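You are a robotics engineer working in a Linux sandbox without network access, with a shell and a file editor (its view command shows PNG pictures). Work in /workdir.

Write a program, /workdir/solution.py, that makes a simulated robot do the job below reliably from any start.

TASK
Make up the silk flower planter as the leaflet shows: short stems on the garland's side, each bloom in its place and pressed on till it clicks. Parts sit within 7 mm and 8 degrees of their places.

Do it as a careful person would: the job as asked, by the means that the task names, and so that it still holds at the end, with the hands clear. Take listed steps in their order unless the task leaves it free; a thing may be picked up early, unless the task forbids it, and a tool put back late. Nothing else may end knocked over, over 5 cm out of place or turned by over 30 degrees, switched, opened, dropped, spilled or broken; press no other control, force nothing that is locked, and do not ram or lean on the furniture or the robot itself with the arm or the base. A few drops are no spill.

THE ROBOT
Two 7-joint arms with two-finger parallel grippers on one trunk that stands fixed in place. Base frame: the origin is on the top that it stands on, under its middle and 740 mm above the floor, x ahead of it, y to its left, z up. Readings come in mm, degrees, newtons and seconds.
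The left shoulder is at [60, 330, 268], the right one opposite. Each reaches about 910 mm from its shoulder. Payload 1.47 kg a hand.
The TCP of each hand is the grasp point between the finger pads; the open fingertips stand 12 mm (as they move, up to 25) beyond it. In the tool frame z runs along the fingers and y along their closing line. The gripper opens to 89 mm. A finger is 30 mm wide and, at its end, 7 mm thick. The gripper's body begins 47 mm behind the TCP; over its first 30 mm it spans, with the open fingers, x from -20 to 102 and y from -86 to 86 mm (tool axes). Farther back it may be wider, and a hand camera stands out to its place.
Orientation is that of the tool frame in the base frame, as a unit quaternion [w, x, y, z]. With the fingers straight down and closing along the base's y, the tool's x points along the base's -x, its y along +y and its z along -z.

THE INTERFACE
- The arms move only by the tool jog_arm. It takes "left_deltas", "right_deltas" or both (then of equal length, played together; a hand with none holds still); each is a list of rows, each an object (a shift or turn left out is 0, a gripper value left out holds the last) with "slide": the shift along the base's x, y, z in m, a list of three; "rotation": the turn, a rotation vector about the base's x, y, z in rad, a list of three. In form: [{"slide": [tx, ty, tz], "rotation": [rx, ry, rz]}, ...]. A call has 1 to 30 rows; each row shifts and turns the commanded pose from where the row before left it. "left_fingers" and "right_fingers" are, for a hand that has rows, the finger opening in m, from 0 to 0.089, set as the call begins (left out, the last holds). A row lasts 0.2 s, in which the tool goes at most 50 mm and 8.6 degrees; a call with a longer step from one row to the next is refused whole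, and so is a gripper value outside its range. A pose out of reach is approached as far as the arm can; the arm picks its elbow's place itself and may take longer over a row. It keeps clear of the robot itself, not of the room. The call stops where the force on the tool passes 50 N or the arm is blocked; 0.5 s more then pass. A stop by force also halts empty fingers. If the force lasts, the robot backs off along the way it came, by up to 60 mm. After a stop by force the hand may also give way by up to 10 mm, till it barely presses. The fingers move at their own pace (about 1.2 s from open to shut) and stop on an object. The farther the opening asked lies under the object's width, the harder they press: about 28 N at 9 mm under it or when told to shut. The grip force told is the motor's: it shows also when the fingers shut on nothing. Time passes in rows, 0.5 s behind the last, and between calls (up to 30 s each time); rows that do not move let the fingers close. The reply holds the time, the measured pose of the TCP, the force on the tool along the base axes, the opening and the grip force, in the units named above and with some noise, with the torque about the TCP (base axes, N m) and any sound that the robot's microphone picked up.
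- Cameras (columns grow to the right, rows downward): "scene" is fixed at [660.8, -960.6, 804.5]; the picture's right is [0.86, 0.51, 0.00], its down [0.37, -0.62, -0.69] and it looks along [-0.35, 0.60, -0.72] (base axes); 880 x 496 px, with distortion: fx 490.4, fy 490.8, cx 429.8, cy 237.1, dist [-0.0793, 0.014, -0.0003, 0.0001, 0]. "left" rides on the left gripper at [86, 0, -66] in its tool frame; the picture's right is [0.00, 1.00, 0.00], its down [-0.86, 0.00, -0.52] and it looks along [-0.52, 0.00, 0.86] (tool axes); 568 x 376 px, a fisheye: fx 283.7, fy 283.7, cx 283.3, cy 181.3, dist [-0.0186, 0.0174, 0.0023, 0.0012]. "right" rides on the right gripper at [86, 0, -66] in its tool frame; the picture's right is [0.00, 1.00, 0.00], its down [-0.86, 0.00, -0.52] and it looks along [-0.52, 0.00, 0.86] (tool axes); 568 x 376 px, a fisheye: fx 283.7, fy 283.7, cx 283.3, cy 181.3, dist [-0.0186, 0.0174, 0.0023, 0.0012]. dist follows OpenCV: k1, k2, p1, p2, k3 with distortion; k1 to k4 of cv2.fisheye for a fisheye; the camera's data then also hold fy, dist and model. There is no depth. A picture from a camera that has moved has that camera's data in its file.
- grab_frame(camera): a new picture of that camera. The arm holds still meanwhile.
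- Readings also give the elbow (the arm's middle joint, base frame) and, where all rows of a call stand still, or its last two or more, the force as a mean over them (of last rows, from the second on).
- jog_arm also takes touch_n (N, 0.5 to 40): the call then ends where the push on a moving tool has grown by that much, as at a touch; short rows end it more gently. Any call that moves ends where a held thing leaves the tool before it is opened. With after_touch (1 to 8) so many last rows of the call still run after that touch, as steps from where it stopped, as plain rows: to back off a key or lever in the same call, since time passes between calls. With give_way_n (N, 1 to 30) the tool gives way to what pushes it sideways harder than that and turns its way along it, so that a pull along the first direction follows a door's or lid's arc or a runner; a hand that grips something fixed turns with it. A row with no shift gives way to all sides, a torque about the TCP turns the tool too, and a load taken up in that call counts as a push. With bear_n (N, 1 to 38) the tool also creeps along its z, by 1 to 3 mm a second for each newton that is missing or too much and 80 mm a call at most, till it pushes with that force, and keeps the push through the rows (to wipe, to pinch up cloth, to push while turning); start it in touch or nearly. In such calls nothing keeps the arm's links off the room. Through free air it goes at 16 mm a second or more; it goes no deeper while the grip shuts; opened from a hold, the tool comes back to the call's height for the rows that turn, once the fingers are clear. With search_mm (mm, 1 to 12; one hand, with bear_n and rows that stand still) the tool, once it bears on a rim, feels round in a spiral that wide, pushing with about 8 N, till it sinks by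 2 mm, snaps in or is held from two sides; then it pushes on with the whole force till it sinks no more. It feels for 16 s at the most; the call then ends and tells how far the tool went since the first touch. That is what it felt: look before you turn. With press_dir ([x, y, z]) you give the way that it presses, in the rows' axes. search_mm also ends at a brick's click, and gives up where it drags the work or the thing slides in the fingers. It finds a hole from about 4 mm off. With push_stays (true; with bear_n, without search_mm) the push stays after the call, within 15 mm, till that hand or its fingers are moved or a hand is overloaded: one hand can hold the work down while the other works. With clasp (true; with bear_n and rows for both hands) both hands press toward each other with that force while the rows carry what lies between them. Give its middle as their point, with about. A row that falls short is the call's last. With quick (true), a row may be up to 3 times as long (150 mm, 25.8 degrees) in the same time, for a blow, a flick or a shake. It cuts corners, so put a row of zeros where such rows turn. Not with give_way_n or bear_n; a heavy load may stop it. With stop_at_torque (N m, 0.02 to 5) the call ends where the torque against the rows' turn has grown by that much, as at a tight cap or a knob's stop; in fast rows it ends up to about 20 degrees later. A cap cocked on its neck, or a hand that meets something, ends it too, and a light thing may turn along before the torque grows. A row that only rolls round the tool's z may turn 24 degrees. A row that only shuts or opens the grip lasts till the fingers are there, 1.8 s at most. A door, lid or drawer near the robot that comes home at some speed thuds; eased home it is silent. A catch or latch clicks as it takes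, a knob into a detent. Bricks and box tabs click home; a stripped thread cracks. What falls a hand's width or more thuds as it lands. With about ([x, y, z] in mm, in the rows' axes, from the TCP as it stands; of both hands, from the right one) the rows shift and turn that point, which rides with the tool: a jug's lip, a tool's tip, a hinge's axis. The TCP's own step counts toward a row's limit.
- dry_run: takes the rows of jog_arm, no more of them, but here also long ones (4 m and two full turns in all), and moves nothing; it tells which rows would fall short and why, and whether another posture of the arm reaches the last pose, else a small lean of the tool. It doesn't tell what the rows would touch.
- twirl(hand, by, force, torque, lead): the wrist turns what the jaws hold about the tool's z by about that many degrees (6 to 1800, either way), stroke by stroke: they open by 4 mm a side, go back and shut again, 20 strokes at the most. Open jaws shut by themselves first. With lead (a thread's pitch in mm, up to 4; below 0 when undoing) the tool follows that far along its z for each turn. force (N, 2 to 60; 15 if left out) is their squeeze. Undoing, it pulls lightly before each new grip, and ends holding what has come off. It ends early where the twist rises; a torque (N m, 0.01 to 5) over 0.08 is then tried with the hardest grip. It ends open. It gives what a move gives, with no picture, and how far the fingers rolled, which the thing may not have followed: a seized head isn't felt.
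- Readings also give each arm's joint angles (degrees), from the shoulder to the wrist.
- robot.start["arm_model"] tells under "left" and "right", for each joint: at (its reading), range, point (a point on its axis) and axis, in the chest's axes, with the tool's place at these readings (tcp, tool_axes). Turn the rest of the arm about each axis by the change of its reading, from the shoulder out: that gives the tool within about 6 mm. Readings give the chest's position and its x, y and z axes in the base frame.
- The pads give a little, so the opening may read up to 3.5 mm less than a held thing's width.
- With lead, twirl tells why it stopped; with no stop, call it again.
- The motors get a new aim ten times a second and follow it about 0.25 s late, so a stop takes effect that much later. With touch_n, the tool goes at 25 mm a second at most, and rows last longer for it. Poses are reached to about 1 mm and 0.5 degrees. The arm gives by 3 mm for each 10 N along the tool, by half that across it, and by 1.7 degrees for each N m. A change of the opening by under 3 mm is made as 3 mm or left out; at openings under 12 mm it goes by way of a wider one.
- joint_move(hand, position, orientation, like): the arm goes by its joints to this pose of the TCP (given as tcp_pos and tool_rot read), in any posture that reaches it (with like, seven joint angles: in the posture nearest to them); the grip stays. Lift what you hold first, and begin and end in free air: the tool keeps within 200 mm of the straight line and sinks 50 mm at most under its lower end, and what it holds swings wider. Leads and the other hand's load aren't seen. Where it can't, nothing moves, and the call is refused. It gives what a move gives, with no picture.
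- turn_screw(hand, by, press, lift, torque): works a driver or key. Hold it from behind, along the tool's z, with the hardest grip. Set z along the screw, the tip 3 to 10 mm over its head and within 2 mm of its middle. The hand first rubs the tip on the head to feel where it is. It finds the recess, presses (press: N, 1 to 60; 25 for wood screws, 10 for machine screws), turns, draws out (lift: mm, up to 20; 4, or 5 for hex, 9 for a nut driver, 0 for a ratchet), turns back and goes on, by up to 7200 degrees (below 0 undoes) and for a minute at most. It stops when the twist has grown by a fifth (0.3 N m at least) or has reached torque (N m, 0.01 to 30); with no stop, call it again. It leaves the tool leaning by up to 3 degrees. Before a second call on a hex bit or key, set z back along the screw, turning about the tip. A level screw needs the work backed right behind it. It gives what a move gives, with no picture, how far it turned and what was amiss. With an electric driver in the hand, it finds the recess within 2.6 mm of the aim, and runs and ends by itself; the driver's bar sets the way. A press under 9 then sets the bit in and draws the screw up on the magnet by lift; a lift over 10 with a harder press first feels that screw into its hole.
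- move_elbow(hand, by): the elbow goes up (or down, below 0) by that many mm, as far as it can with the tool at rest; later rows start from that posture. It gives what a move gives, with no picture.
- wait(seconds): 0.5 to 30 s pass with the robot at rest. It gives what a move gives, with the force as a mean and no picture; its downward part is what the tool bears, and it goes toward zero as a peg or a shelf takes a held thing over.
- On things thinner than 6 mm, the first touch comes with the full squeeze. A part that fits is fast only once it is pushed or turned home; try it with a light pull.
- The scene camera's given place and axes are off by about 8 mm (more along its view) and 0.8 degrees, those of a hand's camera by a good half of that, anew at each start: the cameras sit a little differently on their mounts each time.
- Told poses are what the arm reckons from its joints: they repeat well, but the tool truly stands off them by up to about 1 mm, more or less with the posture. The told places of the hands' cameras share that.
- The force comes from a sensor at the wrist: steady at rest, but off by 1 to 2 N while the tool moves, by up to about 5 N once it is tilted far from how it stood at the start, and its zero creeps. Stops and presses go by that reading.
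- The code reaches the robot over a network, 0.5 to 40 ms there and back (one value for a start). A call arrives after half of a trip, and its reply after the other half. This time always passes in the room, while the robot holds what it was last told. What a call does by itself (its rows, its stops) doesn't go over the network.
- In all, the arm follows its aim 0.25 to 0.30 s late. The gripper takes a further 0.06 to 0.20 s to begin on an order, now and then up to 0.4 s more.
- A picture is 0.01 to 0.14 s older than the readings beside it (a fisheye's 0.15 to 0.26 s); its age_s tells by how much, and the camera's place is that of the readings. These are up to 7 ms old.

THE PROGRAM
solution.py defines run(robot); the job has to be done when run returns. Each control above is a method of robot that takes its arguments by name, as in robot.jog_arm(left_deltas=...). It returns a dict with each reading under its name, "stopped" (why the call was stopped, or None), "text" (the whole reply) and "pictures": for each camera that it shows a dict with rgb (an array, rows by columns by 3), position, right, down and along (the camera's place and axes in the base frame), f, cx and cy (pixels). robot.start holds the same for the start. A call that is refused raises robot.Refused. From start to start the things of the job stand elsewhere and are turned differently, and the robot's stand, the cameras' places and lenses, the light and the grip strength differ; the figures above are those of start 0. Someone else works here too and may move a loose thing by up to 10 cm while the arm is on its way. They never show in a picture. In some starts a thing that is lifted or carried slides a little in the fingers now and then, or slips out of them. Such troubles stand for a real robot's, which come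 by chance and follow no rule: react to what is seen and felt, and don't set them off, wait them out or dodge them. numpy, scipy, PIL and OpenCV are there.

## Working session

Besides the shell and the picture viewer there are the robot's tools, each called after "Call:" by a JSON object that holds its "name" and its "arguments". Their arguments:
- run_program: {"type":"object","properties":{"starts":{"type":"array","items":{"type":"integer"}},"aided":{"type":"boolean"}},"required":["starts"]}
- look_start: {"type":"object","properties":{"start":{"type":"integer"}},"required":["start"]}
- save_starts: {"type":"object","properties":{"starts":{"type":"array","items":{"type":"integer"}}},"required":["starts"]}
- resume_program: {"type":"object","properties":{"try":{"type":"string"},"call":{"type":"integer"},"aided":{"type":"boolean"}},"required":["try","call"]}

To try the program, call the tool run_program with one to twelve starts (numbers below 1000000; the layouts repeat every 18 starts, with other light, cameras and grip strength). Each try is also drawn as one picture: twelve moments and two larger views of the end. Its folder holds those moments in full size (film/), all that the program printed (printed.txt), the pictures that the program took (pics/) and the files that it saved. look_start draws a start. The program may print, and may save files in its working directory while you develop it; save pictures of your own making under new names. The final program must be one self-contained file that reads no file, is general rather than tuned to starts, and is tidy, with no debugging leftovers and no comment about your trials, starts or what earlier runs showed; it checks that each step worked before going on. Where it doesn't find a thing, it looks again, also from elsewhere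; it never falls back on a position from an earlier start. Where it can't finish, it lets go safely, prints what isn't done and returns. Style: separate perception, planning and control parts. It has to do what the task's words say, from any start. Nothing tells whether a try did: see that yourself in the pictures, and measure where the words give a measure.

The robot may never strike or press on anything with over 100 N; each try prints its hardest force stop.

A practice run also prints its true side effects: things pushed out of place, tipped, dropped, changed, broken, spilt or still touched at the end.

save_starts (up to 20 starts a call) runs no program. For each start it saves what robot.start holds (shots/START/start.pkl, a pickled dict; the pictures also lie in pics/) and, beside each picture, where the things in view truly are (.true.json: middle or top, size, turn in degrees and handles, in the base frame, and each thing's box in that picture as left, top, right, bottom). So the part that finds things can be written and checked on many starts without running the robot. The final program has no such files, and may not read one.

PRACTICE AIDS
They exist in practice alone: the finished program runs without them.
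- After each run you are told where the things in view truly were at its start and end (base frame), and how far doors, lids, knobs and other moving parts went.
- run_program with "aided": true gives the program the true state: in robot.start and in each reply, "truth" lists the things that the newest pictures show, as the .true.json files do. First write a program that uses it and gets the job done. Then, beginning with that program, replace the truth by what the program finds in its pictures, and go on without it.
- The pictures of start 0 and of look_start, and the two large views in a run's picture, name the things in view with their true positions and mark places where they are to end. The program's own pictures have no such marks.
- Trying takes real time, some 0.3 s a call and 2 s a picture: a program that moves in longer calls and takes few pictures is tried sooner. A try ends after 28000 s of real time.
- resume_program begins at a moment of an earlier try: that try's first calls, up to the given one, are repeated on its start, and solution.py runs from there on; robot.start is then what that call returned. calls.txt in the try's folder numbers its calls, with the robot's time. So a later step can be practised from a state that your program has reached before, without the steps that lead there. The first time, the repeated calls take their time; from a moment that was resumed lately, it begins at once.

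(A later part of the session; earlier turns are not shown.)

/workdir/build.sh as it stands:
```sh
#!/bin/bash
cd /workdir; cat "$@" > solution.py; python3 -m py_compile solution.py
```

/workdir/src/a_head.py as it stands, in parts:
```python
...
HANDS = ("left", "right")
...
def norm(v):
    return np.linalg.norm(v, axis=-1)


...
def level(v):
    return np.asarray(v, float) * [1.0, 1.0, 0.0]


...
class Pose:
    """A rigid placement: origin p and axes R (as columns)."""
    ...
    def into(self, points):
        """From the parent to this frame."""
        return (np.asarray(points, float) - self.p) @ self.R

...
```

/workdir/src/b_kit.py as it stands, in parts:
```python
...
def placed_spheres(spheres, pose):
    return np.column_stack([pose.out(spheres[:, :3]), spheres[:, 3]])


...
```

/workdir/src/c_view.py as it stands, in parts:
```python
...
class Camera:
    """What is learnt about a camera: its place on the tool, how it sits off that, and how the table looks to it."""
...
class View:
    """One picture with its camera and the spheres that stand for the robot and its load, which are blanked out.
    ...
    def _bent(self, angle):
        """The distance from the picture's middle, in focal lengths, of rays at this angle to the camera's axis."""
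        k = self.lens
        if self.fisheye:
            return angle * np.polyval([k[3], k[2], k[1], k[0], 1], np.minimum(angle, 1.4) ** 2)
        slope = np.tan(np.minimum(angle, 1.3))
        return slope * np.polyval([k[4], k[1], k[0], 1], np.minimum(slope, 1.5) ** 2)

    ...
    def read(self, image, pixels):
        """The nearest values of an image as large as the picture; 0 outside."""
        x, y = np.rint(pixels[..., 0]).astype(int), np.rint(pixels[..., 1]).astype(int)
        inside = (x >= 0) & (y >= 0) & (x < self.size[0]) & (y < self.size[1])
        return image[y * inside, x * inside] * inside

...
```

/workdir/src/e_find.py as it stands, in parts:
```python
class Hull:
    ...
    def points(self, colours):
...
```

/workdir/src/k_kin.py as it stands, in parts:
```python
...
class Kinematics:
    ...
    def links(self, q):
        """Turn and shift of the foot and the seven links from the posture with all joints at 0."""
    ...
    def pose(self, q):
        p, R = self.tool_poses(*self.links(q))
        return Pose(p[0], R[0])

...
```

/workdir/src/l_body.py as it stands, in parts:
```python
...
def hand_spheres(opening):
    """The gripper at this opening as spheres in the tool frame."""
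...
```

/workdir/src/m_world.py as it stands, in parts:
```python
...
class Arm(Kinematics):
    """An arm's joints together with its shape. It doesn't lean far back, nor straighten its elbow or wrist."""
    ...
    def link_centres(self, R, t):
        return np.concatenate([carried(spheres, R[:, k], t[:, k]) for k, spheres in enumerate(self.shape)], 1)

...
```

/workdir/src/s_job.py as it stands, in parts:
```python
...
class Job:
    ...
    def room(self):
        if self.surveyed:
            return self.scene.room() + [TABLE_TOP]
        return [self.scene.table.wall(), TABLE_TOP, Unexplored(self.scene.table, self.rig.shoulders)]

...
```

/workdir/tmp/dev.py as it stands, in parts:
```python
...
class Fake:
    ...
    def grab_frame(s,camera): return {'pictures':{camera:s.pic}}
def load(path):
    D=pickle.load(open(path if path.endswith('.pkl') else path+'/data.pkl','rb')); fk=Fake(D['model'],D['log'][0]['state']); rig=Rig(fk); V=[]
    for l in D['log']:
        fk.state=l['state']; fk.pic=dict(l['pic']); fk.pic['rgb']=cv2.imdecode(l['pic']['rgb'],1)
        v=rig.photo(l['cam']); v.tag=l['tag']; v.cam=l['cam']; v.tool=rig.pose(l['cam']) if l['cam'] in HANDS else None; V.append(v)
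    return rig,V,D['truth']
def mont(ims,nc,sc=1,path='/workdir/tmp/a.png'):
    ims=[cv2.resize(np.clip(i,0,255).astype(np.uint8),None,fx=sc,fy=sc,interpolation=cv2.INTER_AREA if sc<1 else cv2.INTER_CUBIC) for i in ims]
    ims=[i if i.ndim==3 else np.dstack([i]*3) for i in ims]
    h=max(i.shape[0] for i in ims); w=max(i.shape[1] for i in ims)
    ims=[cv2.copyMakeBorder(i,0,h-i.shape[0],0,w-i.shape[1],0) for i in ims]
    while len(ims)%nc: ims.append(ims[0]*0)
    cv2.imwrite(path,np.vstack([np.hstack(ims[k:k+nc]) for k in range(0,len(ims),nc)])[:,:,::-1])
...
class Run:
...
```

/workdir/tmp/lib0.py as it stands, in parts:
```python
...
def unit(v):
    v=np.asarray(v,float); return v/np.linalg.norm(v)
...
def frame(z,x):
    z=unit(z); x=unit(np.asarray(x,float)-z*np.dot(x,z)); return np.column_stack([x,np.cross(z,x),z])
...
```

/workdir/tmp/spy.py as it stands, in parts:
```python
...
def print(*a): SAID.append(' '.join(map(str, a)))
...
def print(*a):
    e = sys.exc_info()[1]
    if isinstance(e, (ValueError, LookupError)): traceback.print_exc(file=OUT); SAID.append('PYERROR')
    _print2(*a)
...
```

View /workdir/tmp/a.png

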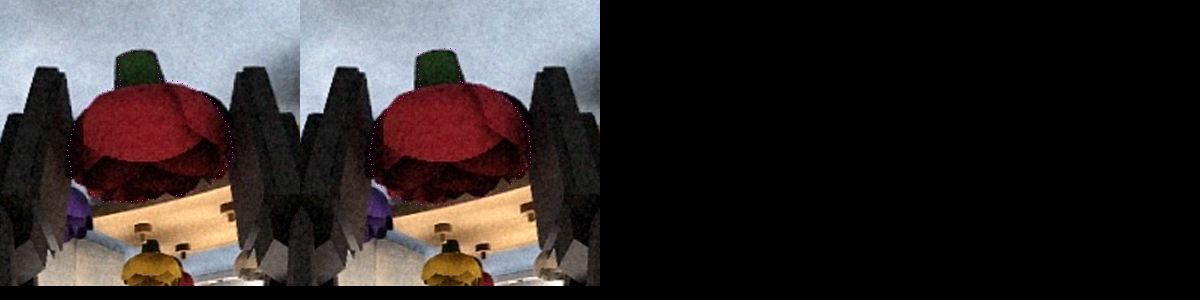

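```bash
cd /workdir; sed -n '105,113p' runs/038_start99/calls.txt | cut -c1-200; echo; sed -n '478,530p' runs/038_start106/calls.txt | cut -c1-150; python3 tmp/mkres.py 039_start99 112 3; ./build.sh src/*.py tmp/spy.py tmp/res.py
```

```text
105 166.4 s grab_frame
106 167.9 s joint_move
107 170.1 s joint_move
108 171.8 s joint_move
109 180.6 s joint_move
110 201.4 s wait
111 201.4 s grab_frame
112 203.5 s jog_arm
113 204.5 s wait

478 746.4 s jog_arm
479 747.2 s jog_arm
480 747.9 s jog_arm
481 748.6 s jog_arm
482 749.4 s jog_arm
483 750.1 s jog_arm
484 750.8 s jog_arm
485 751.6 s jog_arm
486 752.3 s jog_arm
487 753.0 s jog_arm
488 753.8 s jog_arm
489 754.5 s jog_arm
490 755.2 s jog_arm
491 756.0 s jog_arm
492 756.7 s jog_arm
493 757.4 s jog_arm
494 758.1 s jog_arm
495 758.9 s jog_arm
496 759.6 s jog_arm
497 760.3 s jog_arm
498 765.6 s jog_arm
499 766.6 s wait
500 766.6 s grab_frame
501 769.0 s joint_move
502 770.3 s joint_move
503 773.6 s jog_arm
504 774.6 s wait
505 774.6 s grab_frame
506 777.9 s jog_arm
507 778.9 s wait
508 778.9 s grab_frame
509 781.6 s joint_move
510 782.6 s wait
511 782.6 s grab_frame
512 784.3 s joint_move
513 785.3 s wait
514 785.3 s grab_frame
515 788.8 s joint_move
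516 789.8 s wait
517 789.8 s grab_frame
518 791.8 s joint_move
519 792.8 s wait
520 792.8 s grab_frame
521 796.1 s joint_move
522 797.1 s wait
523 797.1 s grab_frame
524 800.6 s joint_move
525 803.3 s joint_move
526 804.3 s wait
527 804.3 s grab_frame
528 805.8 s joint_move
529 807.0 s joint_move
530 808.0 s wait
```

Call:
{"name": "resume_program", "arguments": {"try": "038_start99", "call": 110}}

```text
start 99: the program ran to its end; ended at 390 s after 114 calls; force stops 1, the hardest at 50 N; side effects: none; picture: runs/043_start99/film.png
truly, at the start (base frame, mm): garland planter middle [278.0, -348.0, 26.0], turned 68.0 degrees; stem holder middle [475.0, -244.0, 31.0], turned -43.0 degrees; short stem middle [115.0, -69.0, 66.0], turned -43.0 degrees; long stem middle [133.0, 89.0, 11.0], turned 4.0 degrees; short stem middle [141.0, -208.0, 12.0], turned -65.0 degrees; long stem middle [298.0, 39.0, 8.0], turned -117.0 degrees; short stem middle [205.0, -154.0, 66.0], turned -43.0 degrees; long stem middle [342.0, 20.0, 11.0], turned -144.0 degrees; silk bloom middle [636.0, -368.0, 20.0], turned 147.0 degrees; silk bloom middle [393.0, -444.0, 20.0], turned -118.0 degrees; silk bloom middle [513.0, -463.0, 30.0], turned -88.0 degrees; silk bloom middle [509.0, -594.0, 20.0], turned 7.0 degrees; silk bloom middle [697.0, -493.0, 20.0], turned -160.0 degrees; silk bloom middle [670.0, -584.0, 20.0], turned -106.0 degrees; planter leaflet middle [622.0, -35.0, 133.0], turned -49.0 degrees; stem block middle [179.0, -86.0, 18.0], turned -43.0 degrees
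truly, at the end (base frame, mm): garland planter middle [279.0, -348.0, 26.0], turned 68.0 degrees; stem holder middle [278.0, -348.0, 39.0], turned -112.0 degrees; short stem middle [115.0, -69.0, 66.0], turned -43.0 degrees; long stem middle [298.0, -247.0, 115.0], turned -153.0 degrees; short stem middle [141.0, -208.0, 12.0], turned -65.0 degrees; long stem middle [298.0, 39.0, 8.0], turned -117.0 degrees; short stem middle [205.0, -154.0, 66.0], turned -43.0 degrees; long stem middle [342.0, 20.0, 11.0], turned -144.0 degrees; silk bloom middle [636.0, -368.0, 20.0], turned 147.0 degrees; silk bloom middle [393.0, -444.0, 20.0], turned -118.0 degrees; silk bloom middle [513.0, -463.0, 30.0], turned -88.0 degrees; silk bloom middle [509.0, -594.0, 20.0], turned 7.0 degrees; silk bloom middle [697.0, -493.0, 20.0], turned -160.0 degrees; silk bloom middle [670.0, -584.0, 20.0], turned -106.0 degrees
Trouble: the left arm was stopped on its way: stopped (left hand): the force on the tool passed its limit at 50 N (the readings are from after the stop); the commanded pose is now the measured one. | Not done: long, long, short, short, short, red, white, red, yellow, purple, yellow.
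```

```bash
cd /workdir; cut -c1-220 runs/043_start99/log.txt | head -30; cat > tmp/w9.py <<'E'
exec(open('/workdir/tmp/dev.py').read())
R=Run('043_start99'); arm=R.rig.arms['left']
for m in R.D['moves'][:10]:
    q=np.array(m['q'][m['hand']]); a=R.rig.arms[m['hand']]
    print(m['n'],m['hand'],m['ok'],q.round(),a.pose(q).p.round(),'->',np.round(m['like']),a.pose(m['like']).p.round(), 'right', np.round(m['q']['right']))
E
python3 tmp/w9.py; ls runs/043_start99/pics | head; ls runs/043_start99/film
```

```text
[  3  208s c  1] dev 282 [   1.   29.   64.   60. -113.  -80.  126.] [-173.2, -59.0, -50.6, 54.8, 169.1, -64.9, 162.1]
[  8  222s c  3] dev 48 [-135.  -12.  -17.   50.  120.   17.  159.] [-131.8, -34.8, -13.2, 50.8, 122.8, 65.1, 159.5]
[  8  222s c  3]    joint_move stopped (left hand): the force on the tool passed its limit at 50 N (the readings are from after the stop); the commanded pose is now the measured one []
[  8  222s c  3] TROUBLE the left arm was stopped on its way: stopped (left hand): the force on the tool passed its limit at 50 N (the readings are from after the stop); the commanded pose is now the measured one ['park'
[ 46  268s c 16] stock 10 views; unseen [] | holder[278,-346,39] leaflet[603,-53,132] planter[279,-345,26] block[178,-84,18] board[582,-500,5] short[140,-206,17] long[131,91,14] long[344,25,10] long[298,44,10] short[111,
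[ 59  298s c 17] garland True 68
[ 76  325s c 18] calibrate left [5.18, -0.29, 6.04, -0.13, 0.45, 0.05] True
[ 76  325s c 19] PLAN right long [130.7  91.2  13.8] -> [ 301.8 -242.8  114.5] mount True cost 12+11+6 open 26
[ 87  343s c 20] restudy long moved [ 1.9 -4.   2. ] 
[ 92  354s c 22]    jog 9 [127.2  86.8  34.1] F [ 0.3 -0.4  0.2] w 25.5 0.1  
[ 93  355s c 22]    jog 1 [127.2  86.7  34.1] F [ 0.4 -0.2  0.2] w 6.0 24.5  
[ 95  360s c 22] picked right long [132.6  87.2  15.8] -> [ 301.8 -242.8  114.5] mount True cost 12+8+6 open 26 w 6.0
[102  368s c 22] load dfoot [-1.2 -2.4  0.6] dang 1.3 | 
[102  368s c 22] holder 
[107  375s c 22] load dfoot [-0.4 -0.2  0.4] dang 0.8 | 
[108  376s c 22]    jog 1 [ 319.6 -240.3  160.7] F [ 0.2 -0.2  0.3] w 6.0 23.3  
[109  379s c 22]    jog 9 [ 319.  -240.1  149.7] F [ 0.6 -0.1  0. ] w 6.0 24.0  
[110  382s c 22]    jog 8 [ 319.1 -240.   112.1] F [ 0.4 -0.6  0.6] w 6.0 23.9  
[114  390s c 23] end; pictures 24
2 left True [   3.   35.   87.   45. -145.  -95.  118.] [162.   8. 651.] -> [   1.   29.   64.   60. -113.  -80.  126.] [199. -77. 677.] right [ 56. -44.   0.  95.   1.  46.   6.]
3 left True [-173.  -59.  -51.   55.  169.  -65.  162.] [198. -77. 677.] -> [-170.  -63.  -54.   59.  117.    1.  167.] [ 426. -210.  790.] right [ 56. -44.   0.  95.   1.  46.   6.]
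4 left True [-168.  -65.  -50.   57.  117.   -2.  162.] [ 425. -210.  790.] -> [-159.  -65.  -37.   55.  139.   73.  165.] [550.  61. 896.] right [ 56. -44.   0.  95.   1.  46.   6.]
5 left True [-155.  -67.  -31.   55.  133.   71.  162.] [550.  60. 895.] -> [-150.  -65.  -23.   53.  161.  149.  168.] [535. 105. 575.] right [ 56. -44.   0.  95.   1.  46.   6.]
6 left True [-145.  -66.  -17.   52.  149.  147.  163.] [536. 106. 574.] -> [-140.  -39.  -17.   51.  135.   82.  161.] [ 312.  229. 1046.] right [ 56. -44.   0.  95.   1.  46.   6.]
7 left True [-134.  -40.  -14.   50.  127.   78.  159.] [ 311.  229. 1046.] -> [-135.  -12.  -17.   50.  120.   17.  159.] [-230.  432. 1082.] right [ 56. -44.   0.  95.   1.  46.   6.]
13 right True [ 56. -44.   0.  95.   1.  47.   6.] [225. -71. 833.] -> [ 50. -30.   5. 130.   0.  67.   9.] [282. -22. 341.] right [ 56. -44.   0.  95.   1.  47.   6.]
16 right True [ 51. -30.   4. 130.   0.  67.   9.] [282. -22. 341.] -> [ 34. -24.   4. 125.  -7.  69.  39.] [ 392. -103.  341.] right [ 51. -30.   4. 130.   0.  67.   9.]
19 right True [ 34. -24.   4. 124.  -7.  69.  39.] [ 392. -103.  341.] -> [ 19. -10.   3. 109.  -8.  81.  91.] [ 466. -197.  345.] right [ 34. -24.   4. 124.  -7.  69.  39.]
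20 right True [ 18. -10.   4. 109.  -8.  81.  90.] [ 466. -198.  345.] -> [  4.   3.   3.  94.  -8.  94. 142.] [ 509. -315.  341.] right [ 18. -10.   4. 109.  -8.  81.  90.]
139_scene.json
139_scene.png
148_scene.json
148_scene.png
151_right.json
151_right.png
154_right.json
154_right.png
157_right.json
157_right.png
00_170s.png
01_199s.png
02_212s.png
03_223s.png
04_235s.png
05_261s.png
06_281s.png
07_313s.png
08_329s.png
09_347s.png
10_386s.png
11_390s.png
```

View /workdir/runs/043_start99/film.png

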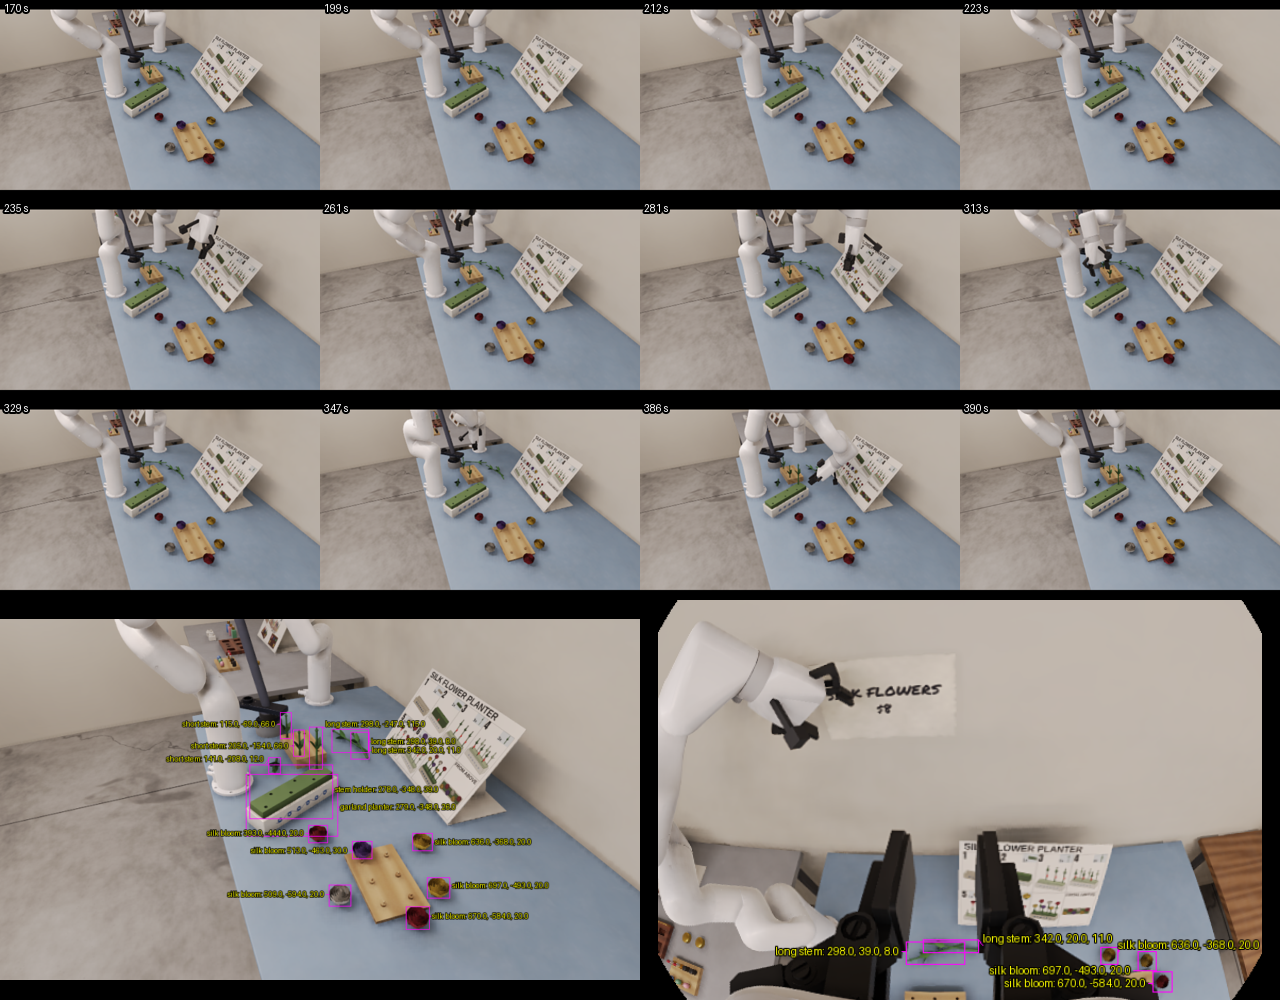

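```bash
cd /workdir; grep -h " dev " runs/03[2-9]*/log.txt runs/04*/log.txt | wc -l; grep " dev " runs/03[2-9]*/log.txt runs/04*/log.txt | sed 's/runs.//; s/.log.txt//' | cut -c1-170; cat > tmp/w10.py <<'E'
exec(open('/workdir/tmp/dev.py').read())
R=Run('043_start99'); arm=R.rig.arms['left']
for q in ([-131.8, -34.8, -13.2, 50.8, 122.8, 65.1, 159.5],[-134,-40,-14,50,127,78,159]):
    q=np.array(q); P=arm.pose(q); print(P.p,P.R[:,2], R.table.frame.into(P.p), R.table.high)
    C=arm.link_centres(*arm.links(q))[0]
    for k in range(7): print(k,C[arm.link_of==k][[0,-1]].round().tolist())
E
python3 tmp/w10.py; grep -n "force stops" -r runs/*/printed.txt | head
```

```text
23
032_start49:[281  467s c 54] dev 29 [ 67.  -1.  -7. 136.  17.  45.  26.] [38.2, -0.9, 21.3, 135.8, 18.0, 44.5, 25.9]
032_start52:[168  269s c 42] dev 37 [ 68. -49.   0.  67.   0.  87.  53.] [102.2, -46.0, 11.2, 65.3, -36.9, 94.6, 71.9]
032_start53:[ 34   44s c  2] dev 27 [-29.  -0.  -1.  99. -13.  85. 107.] [-2.0, 0.0, -27.3, 98.5, -12.6, 85.3, 107.0]
033_start62:[ 33   41s c  2] dev 25 [-31.  -0.   2.  99. -13.  85. 107.] [-6.2, -0.3, -23.0, 99.0, -12.8, 85.1, 107.2]
033_start62:[280  458s c 53] dev 26 [ 37.  -1.   5. 132.   1.  61. -56.] [11.4, -1.2, 30.2, 132.2, 1.5, 61.3, -56.9]
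033_start63:[465  731s c 66] dev 25 [-28.  -0.  -1.  99. -13.  85. 107.] [-3.1, 0.0, -26.0, 98.6, -12.7, 85.4, 107.4]
033_start65:[232  400s c 61] dev 26 [  50.   -0.   -5.  134.  -17.   47. -140.] [24.5, -0.2, 20.8, 133.6, -16.9, 47.5, -140.3]
033_start65:[358  600s c 77] dev 160 [ 57. -48.   0. 103.   0.  45. -79.] [-34.2, -14.0, 23.8, 36.4, -111.2, -85.7, 81.2]
033_start67:[278  461s c 59] dev 26 [ 62.  -1.  -3. 136.  17.  45.  26.] [35.7, -0.9, 23.8, 135.7, 18.2, 44.7, 25.9]
036_start81:[  5    8s c  1] dev 120 [  68.  -50.    0.   92.    0.   42. -139.] [-51.6, -47.8, -5.6, 87.6, 118.7, 108.4, -170.5]
037_start84:[ 34   42s c  2] dev 26 [-29.  -0.  -1.  99. -13.  85. 107.] [-2.2, -0.3, -27.0, 98.9, -12.8, 84.9, 107.3]
037_start84:[114  190s c 26] dev 121 [ 44. -48.   0.  90.   0.  59.  55.] [-76.5, -47.1, -5.0, 85.0, 109.9, 121.7, 20.8]
037_start85:[277  438s c 46] dev 28 [ 66.  -1.  -6. 136.  17.  45.  26.] [37.9, -1.0, 21.6, 135.9, 17.8, 44.7, 26.0]
037_start85:[280  442s c 46] dev 33 [ 74.   0.  -8. 134. -17.  47. -18.] [40.4, -0.1, 25.0, 134.4, -17.1, 47.1, -17.6]
037_start85:[285  449s c 48] dev 48 [ -5.  -1.  76. 122. -19.  69.  85.] [42.5, -0.3, 28.5, 122.0, -19.3, 69.6, 86.0]
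037_start85:[399  639s c 75] dev 80 [ 45. -50.   0.  83.   0.  63. -70.] [-35.7, -45.1, -8.5, 77.8, 80.1, 98.5, -103.5]
037_start90:[613  916s c 74] dev 40 [  64.   68. -162.  112.   33.  124.  132.] [104.3, 57.3, -165.1, 115.5, 17.8, 108.8, 160.3]
037_start92:[ 34   46s c  2] dev 36 [-32.  -0.   3.  99. -13.  85. 107.] [3.8, -0.3, -32.9, 98.8, -12.7, 85.1, 107.3]
037_start92:[274  438s c 44] dev 48 [ 31.  -2.  -0. 128.  12.  73. -91.] [40.2, 8.5, 2.1, 121.7, 18.8, 72.7, -138.8]
039_start106:[ 36   43s c  2] dev 26 [-18.  -0. -11.  99. -13.  85. 107.] [7.7, 0.0, -36.8, 98.7, -12.6, 85.1, 107.2]
039_start106:[194  338s c 77] dev 52 [ 68. -49.   0.  83.   0.  61.  52.] [116.5, -47.1, 2.8, 79.8, -51.8, 76.9, 78.6]
043_start99:[  3  208s c  1] dev 282 [   1.   29.   64.   60. -113.  -80.  126.] [-173.2, -59.0, -50.6, 54.8, 169.1, -64.9, 162.1]
043_start99:[  8  222s c  3] dev 48 [-135.  -12.  -17.   50.  120.   17.  159.] [-131.8, -34.8, -13.2, 50.8, 122.8, 65.1, 159.5]
[ 208.76  283.74 1099.78] [0.69 0.33 0.64] [ -53.02  348.25 1099.78] [1136.19  625.09]
0 [[60.0, 330.0, 18.0], [60.0, 330.0, 138.0]]
1 [[60.0, 330.0, 178.0], [60.0, 330.0, 268.0]]
2 [[121.0, 385.0, 268.0], [125.0, 258.0, 407.0]]
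3 [[138.0, 243.0, 436.0], [135.0, 228.0, 537.0]]
4 [[86.0, 164.0, 527.0], [147.0, 192.0, 699.0]]
5 [[138.0, 195.0, 728.0], [71.0, 262.0, 875.0]]
6 [[91.0, 196.0, 887.0], [82.0, 223.0, 983.0]]
[ 311.62  225.74 1046.94] [0.86 0.28 0.43] [  60.73  379.97 1046.94] [1136.19  625.09]
0 [[60.0, 330.0, 18.0], [60.0, 330.0, 138.0]]
1 [[60.0, 330.0, 178.0], [60.0, 330.0, 268.0]]
2 [[119.0, 387.0, 268.0], [136.0, 251.0, 398.0]]
3 [[152.0, 235.0, 425.0], [155.0, 214.0, 525.0]]
4 [[108.0, 147.0, 512.0], [180.0, 166.0, 682.0]]
5 [[173.0, 165.0, 711.0], [116.0, 218.0, 868.0]]
6 [[136.0, 151.0, 872.0], [155.0, 175.0, 968.0]]
```

```bash
cd /workdir; cat > tmp/w11.py <<'E'
exec(open('/workdir/tmp/dev.py').read())
rows=[]
for f in sorted(glob.glob('/workdir/runs/03[2-9]_*/data.pkl')):
    D=pickle.load(open(f,'rb')); arms={h:Arm(h,D['model'][h],D['log'][0]['state']['chest position']) for h in HANDS}
    M=D['moves']
    for m,nx in zip(M,M[1:]):
        a=arms[m['hand']]; q=np.array(m['like']); R,t=a.links(q); w=R[0,6]@a.points[5]+t[0,6]; p=a.pose(q).p
        got=np.array(nx['q'][m['hand']]); 
        C=a.link_centres(*a.links([q,got]))[:,a.link_of>=3]
        rows.append((norm(level(w-a.shoulder)),norm(level(p-a.shoulder)),m['ok'],norm(C[0]-C[1]).max() if m['ok'] and nx['n']==m['n']+1 or (m['ok'] and nx['hand']!=m['hand']) else 0,q[1],p[2],C[0][:,2].max()))
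A=np.array(rows,float); print(len(A),'max z',A[:,5].max(),np.percentile(A[:,5],[99,99.9]),A[:,6].max())
for lo,hi in ((0,30),(30,60),(60,90),(90,120),(120,160),(160,200),(200,300),(300,900)):
    B=A[(A[:,0]>=lo)&(A[:,0]<hi)]; print(lo,hi,len(B),'refused',int((B[:,2]==0).sum()),'dev>60',int((B[:,3]>60).sum()))
for r in A[(A[:,0]<120)&((A[:,2]==0)|(A[:,3]>60))]: print(r.round())
E
python3 tmp/w11.py
cat > solution.py <<'E'
def run(robot):
    for c in ("left","right"): robot.grab_frame(camera=c)
    print({k:v for k,v in robot.start.items() if k.startswith('left')})
E
```

```text
9821 max z 1046.8870087735222 [ 852.08 1008.7 ] 975.4948033915703
0 30 115 refused 4 dev>60 2
30 60 83 refused 1 dev>60 3
60 90 72 refused 1 dev>60 1
90 120 155 refused 0 dev>60 0
120 160 553 refused 0 dev>60 2
160 200 759 refused 4 dev>60 0
200 300 2179 refused 1 dev>60 0
300 900 5905 refused 11 dev>60 1
[  5. 263.   0.   0. -49. 781. 869.]
[ 51. 207.   1.  91. -48. 818. 900.]
[ 53. 309.   1. 216. -48. 796. 839.]
[ 37. 283.   0.   0. -48. 854. 851.]
[ 20. 217.   1. 373. -50. 907. 887.]
[ 16. 241.   1. 371. -48. 839. 886.]
[ 65. 189.   1. 279. -50. 874. 902.]
[  8. 266.   0.   0. -48. 782. 871.]
[ 26. 284.   0.   0. -48. 804. 861.]
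[ 69. 123.   0.   0. -59. 593. 803.]
[ 55. 199.   1. 178. -49. 877. 903.]
[ 19. 276.   0.   0. -49. 760. 854.]
```

Call:
{"name": "resume_program", "arguments": {"try": "043_start99", "call": 118}}

```text
start 99: the program ran to its end; ended at 222 s after 2 calls; force stops 1, the hardest at 50 N; side effects: none; picture: runs/044_start99/film.png
truly, at the start (base frame, mm): garland planter middle [278.0, -348.0, 26.0], turned 68.0 degrees; stem holder middle [475.0, -244.0, 31.0], turned -43.0 degrees; short stem middle [115.0, -69.0, 66.0], turned -43.0 degrees; long stem middle [133.0, 89.0, 11.0], turned 4.0 degrees; short stem middle [141.0, -208.0, 12.0], turned -65.0 degrees; long stem middle [298.0, 39.0, 8.0], turned -117.0 degrees; short stem middle [205.0, -154.0, 66.0], turned -43.0 degrees; long stem middle [342.0, 20.0, 11.0], turned -144.0 degrees; silk bloom middle [636.0, -368.0, 20.0], turned 147.0 degrees; silk bloom middle [393.0, -444.0, 20.0], turned -118.0 degrees; silk bloom middle [513.0, -463.0, 30.0], turned -88.0 degrees; silk bloom middle [509.0, -594.0, 20.0], turned 7.0 degrees; silk bloom middle [697.0, -493.0, 20.0], turned -160.0 degrees; silk bloom middle [670.0, -584.0, 20.0], turned -106.0 degrees; planter leaflet middle [622.0, -35.0, 133.0], turned -49.0 degrees; stem block middle [179.0, -86.0, 18.0], turned -43.0 degrees
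truly, at the end (base frame, mm): garland planter middle [279.0, -348.0, 26.0], turned 68.0 degrees; stem holder middle [278.0, -348.0, 39.0], turned -112.0 degrees; short stem middle [115.0, -69.0, 66.0], turned -43.0 degrees; long stem middle [133.0, 89.0, 11.0], turned 4.0 degrees; short stem middle [141.0, -208.0, 12.0], turned -65.0 degrees; long stem middle [298.0, 39.0, 8.0], turned -117.0 degrees; short stem middle [205.0, -154.0, 66.0], turned -43.0 degrees; long stem middle [342.0, 20.0, 11.0], turned -144.0 degrees; silk bloom middle [636.0, -368.0, 20.0], turned 147.0 degrees; silk bloom middle [393.0, -444.0, 20.0], turned -118.0 degrees; silk bloom middle [513.0, -463.0, 30.0], turned -88.0 degrees; silk bloom middle [509.0, -594.0, 20.0], turned 7.0 degrees; silk bloom middle [697.0, -493.0, 20.0], turned -160.0 degrees; silk bloom middle [670.0, -584.0, 20.0], turned -106.0 degrees
{'left_tcp_pos': [208.7, 283.8, 1099.7], 'left_tool_rot': [0.867, -0.066, 0.42, 0.26], 'left_force': [-2.5, 3.8, -2.2], 'left_torque': [0.04, 0.18, -0.37], 'left_grip_width': 88.9, 'left_grip_force': 0.1, 'left_joint angles': [-131.8, -34.8, -13.2, 50.8, 122.8, 65.1, 159.5], 'left_elbow': [134.9, 229.1, 538.0]}
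```

View /workdir/runs/044_start99/film.png

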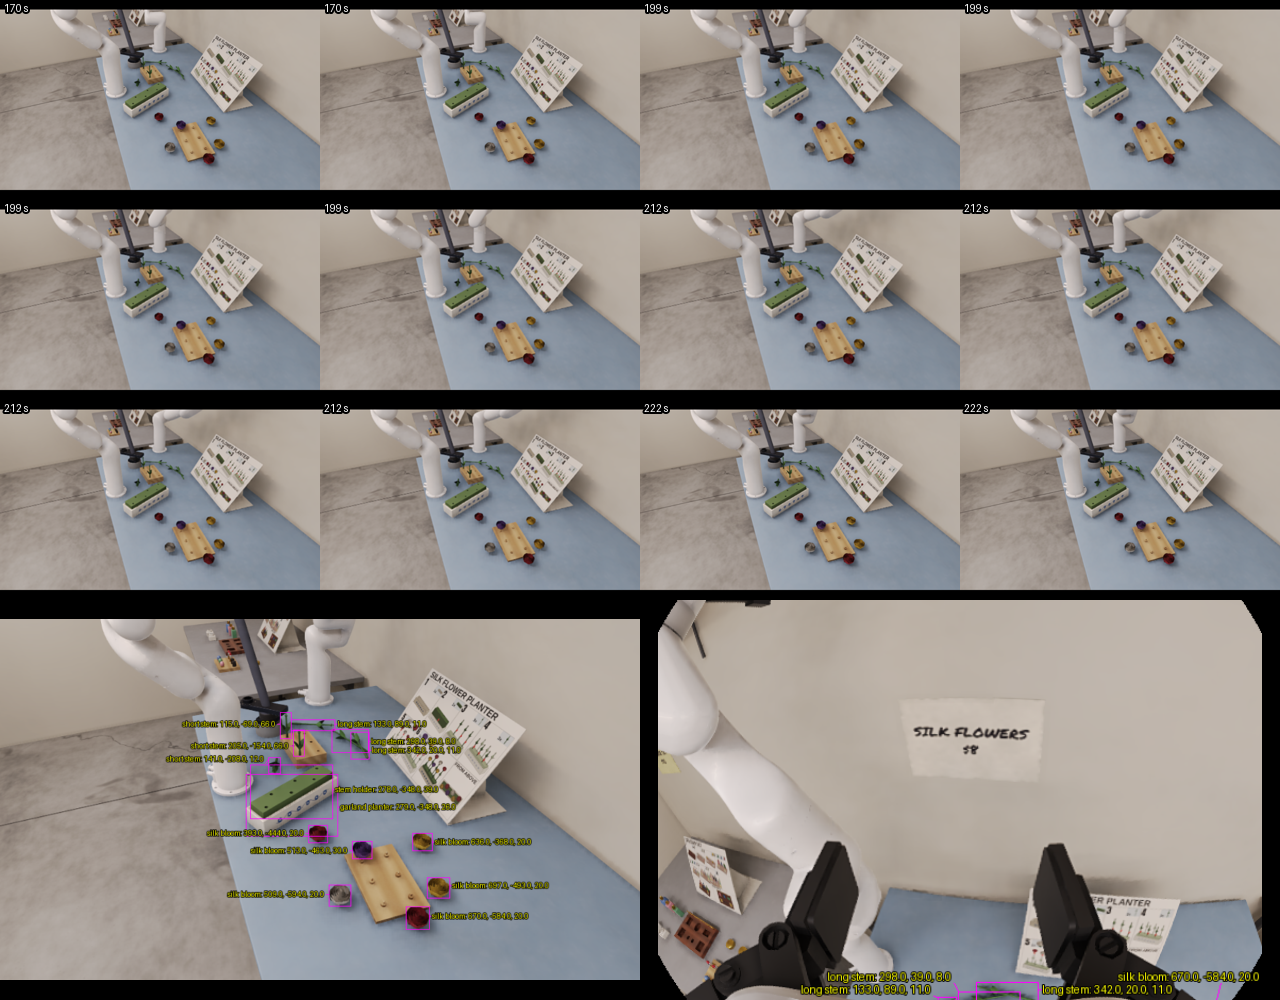

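```bash
cd /workdir; ls runs/044_start99/pics; sed -n '112,122p' runs/043_start99/calls.txt
```

```text
148_left.json
148_left.png
149_right.json
149_right.png
112 199.7 s grab_frame
113 208.1 s joint_move
114 212.2 s joint_move
115 214.4 s joint_move
116 217.4 s joint_move
117 220.3 s joint_move
118 221.6 s joint_move
119 222.6 s wait
120 222.6 s grab_frame
121 224.5 s jog_arm
122 225.5 s wait
```

View /workdir/runs/044_start99/pics/148_left.png

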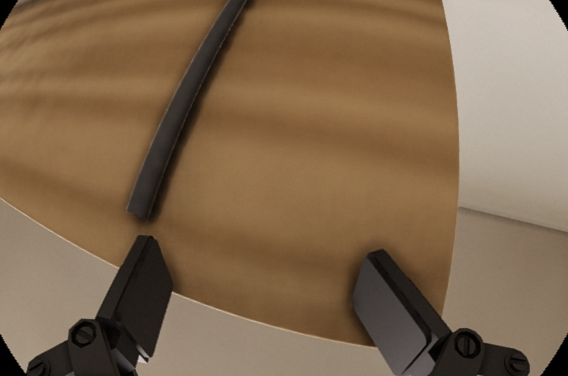

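```bash
cd /workdir; cat > tmp/w12.py <<'E'
exec(open('/workdir/tmp/dev.py').read())
import json
from PIL import Image
R=Run('043_start99'); j=json.load(open('/workdir/runs/044_start99/pics/148_left.json')); j['rgb']=np.array(Image.open('/workdir/runs/044_start99/pics/148_left.png').convert('RGB'))
v=View(j,Camera(),np.array([[0,0,-999,1.]])); T=R.table.frame
def ray(px):
    flat=(np.array(px,float)-v.centre)/v.focal; an=np.linspace(0,1.4,400); a=np.interp(norm(flat),v._bent(an),an)
    return T.R.T@(v.pose.R@np.r_[unit(flat)*np.sin(a),np.cos(a)])
e=T.into(v.pose.p); print('eye',e,'wall',R.table.high[1], 'shoulders',[T.into(a.shoulder) for a in R.rig.arms.values()])
for y in (365,375):
  for px in ((3,202),(175,293),(375,346),(443,5),(458,200)):
    r=ray(px); print(y,px,e+r*(y-e[1])/r[1])
ims=[]
for f in sorted(glob.glob('/workdir/runs/03[78]_*/film.png'))[:24]:
    im=np.array(Image.open(f).convert('RGB')); im=im[600:1000,655:1265].copy(); cv2.putText(im,f.split('/')[-2],(30,40),0,1.2,(255,0,0),3); ims.append(im)
mont(ims,5,0.45)
rows=[]
for f in sorted(glob.glob('/workdir/runs/03[2-9]_*/data.pkl')):
    D=pickle.load(open(f,'rb')); arms={h:Arm(h,D['model'][h],D['log'][0]['state']['chest position']) for h in HANDS}; t=D['table']; F=Pose(t[0],t[1])
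    H=hand_spheres(88)
    for m in D['moves']:
        a=arms[m['hand']]; Rr,tt=a.links(m['like']); C=np.vstack([np.c_[a.link_centres(Rr,tt)[0],a.link_radii],placed_spheres(H,a.pose(m['like']))])
        d=t[3][1]-F.into(C[:,:3])[:,1]-C[:,3]; top=C[:,2]+C[:,3]
        rows.append([top[d<k].max(initial=0) for k in (250,330,420,2000)])
print(np.percentile(rows,[50,90,99,99.9,100],axis=0))
E
python3 tmp/w12.py
```

```text
eye [-63.   355.89 992.  ] wall 625.0939074731896 shoulders [array([-190.92,  275.77,  267.9 ]), array([ 275.77, -190.92,  267.9 ])]
365 (3, 202) [-141.15  365.    952.4 ]
365 (175, 293) [-83.32 365.   949.74]
365 (375, 346) [-51.05 365.   948.71]
365 (443, 5) [-65.79 365.   997.52]
365 (458, 200) [ -75.16  365.   1016.03]
375 (3, 202) [-226.91  375.    908.94]
375 (175, 293) [-105.62  375.    903.36]
375 (375, 346) [-37.94 375.   901.2 ]
375 (443, 5) [ -68.85  375.   1003.59]
375 (458, 200) [ -88.49  375.   1042.4 ]
[[   0.      0.    440.8   634.05]
 [ 508.58  630.89  641.44  682.67]
 [ 896.16  963.26  965.87  971.12]
 [ 996.39 1046.35 1061.45 1068.08]
 [1081.74 1100.83 1100.83 1125.21]]
```

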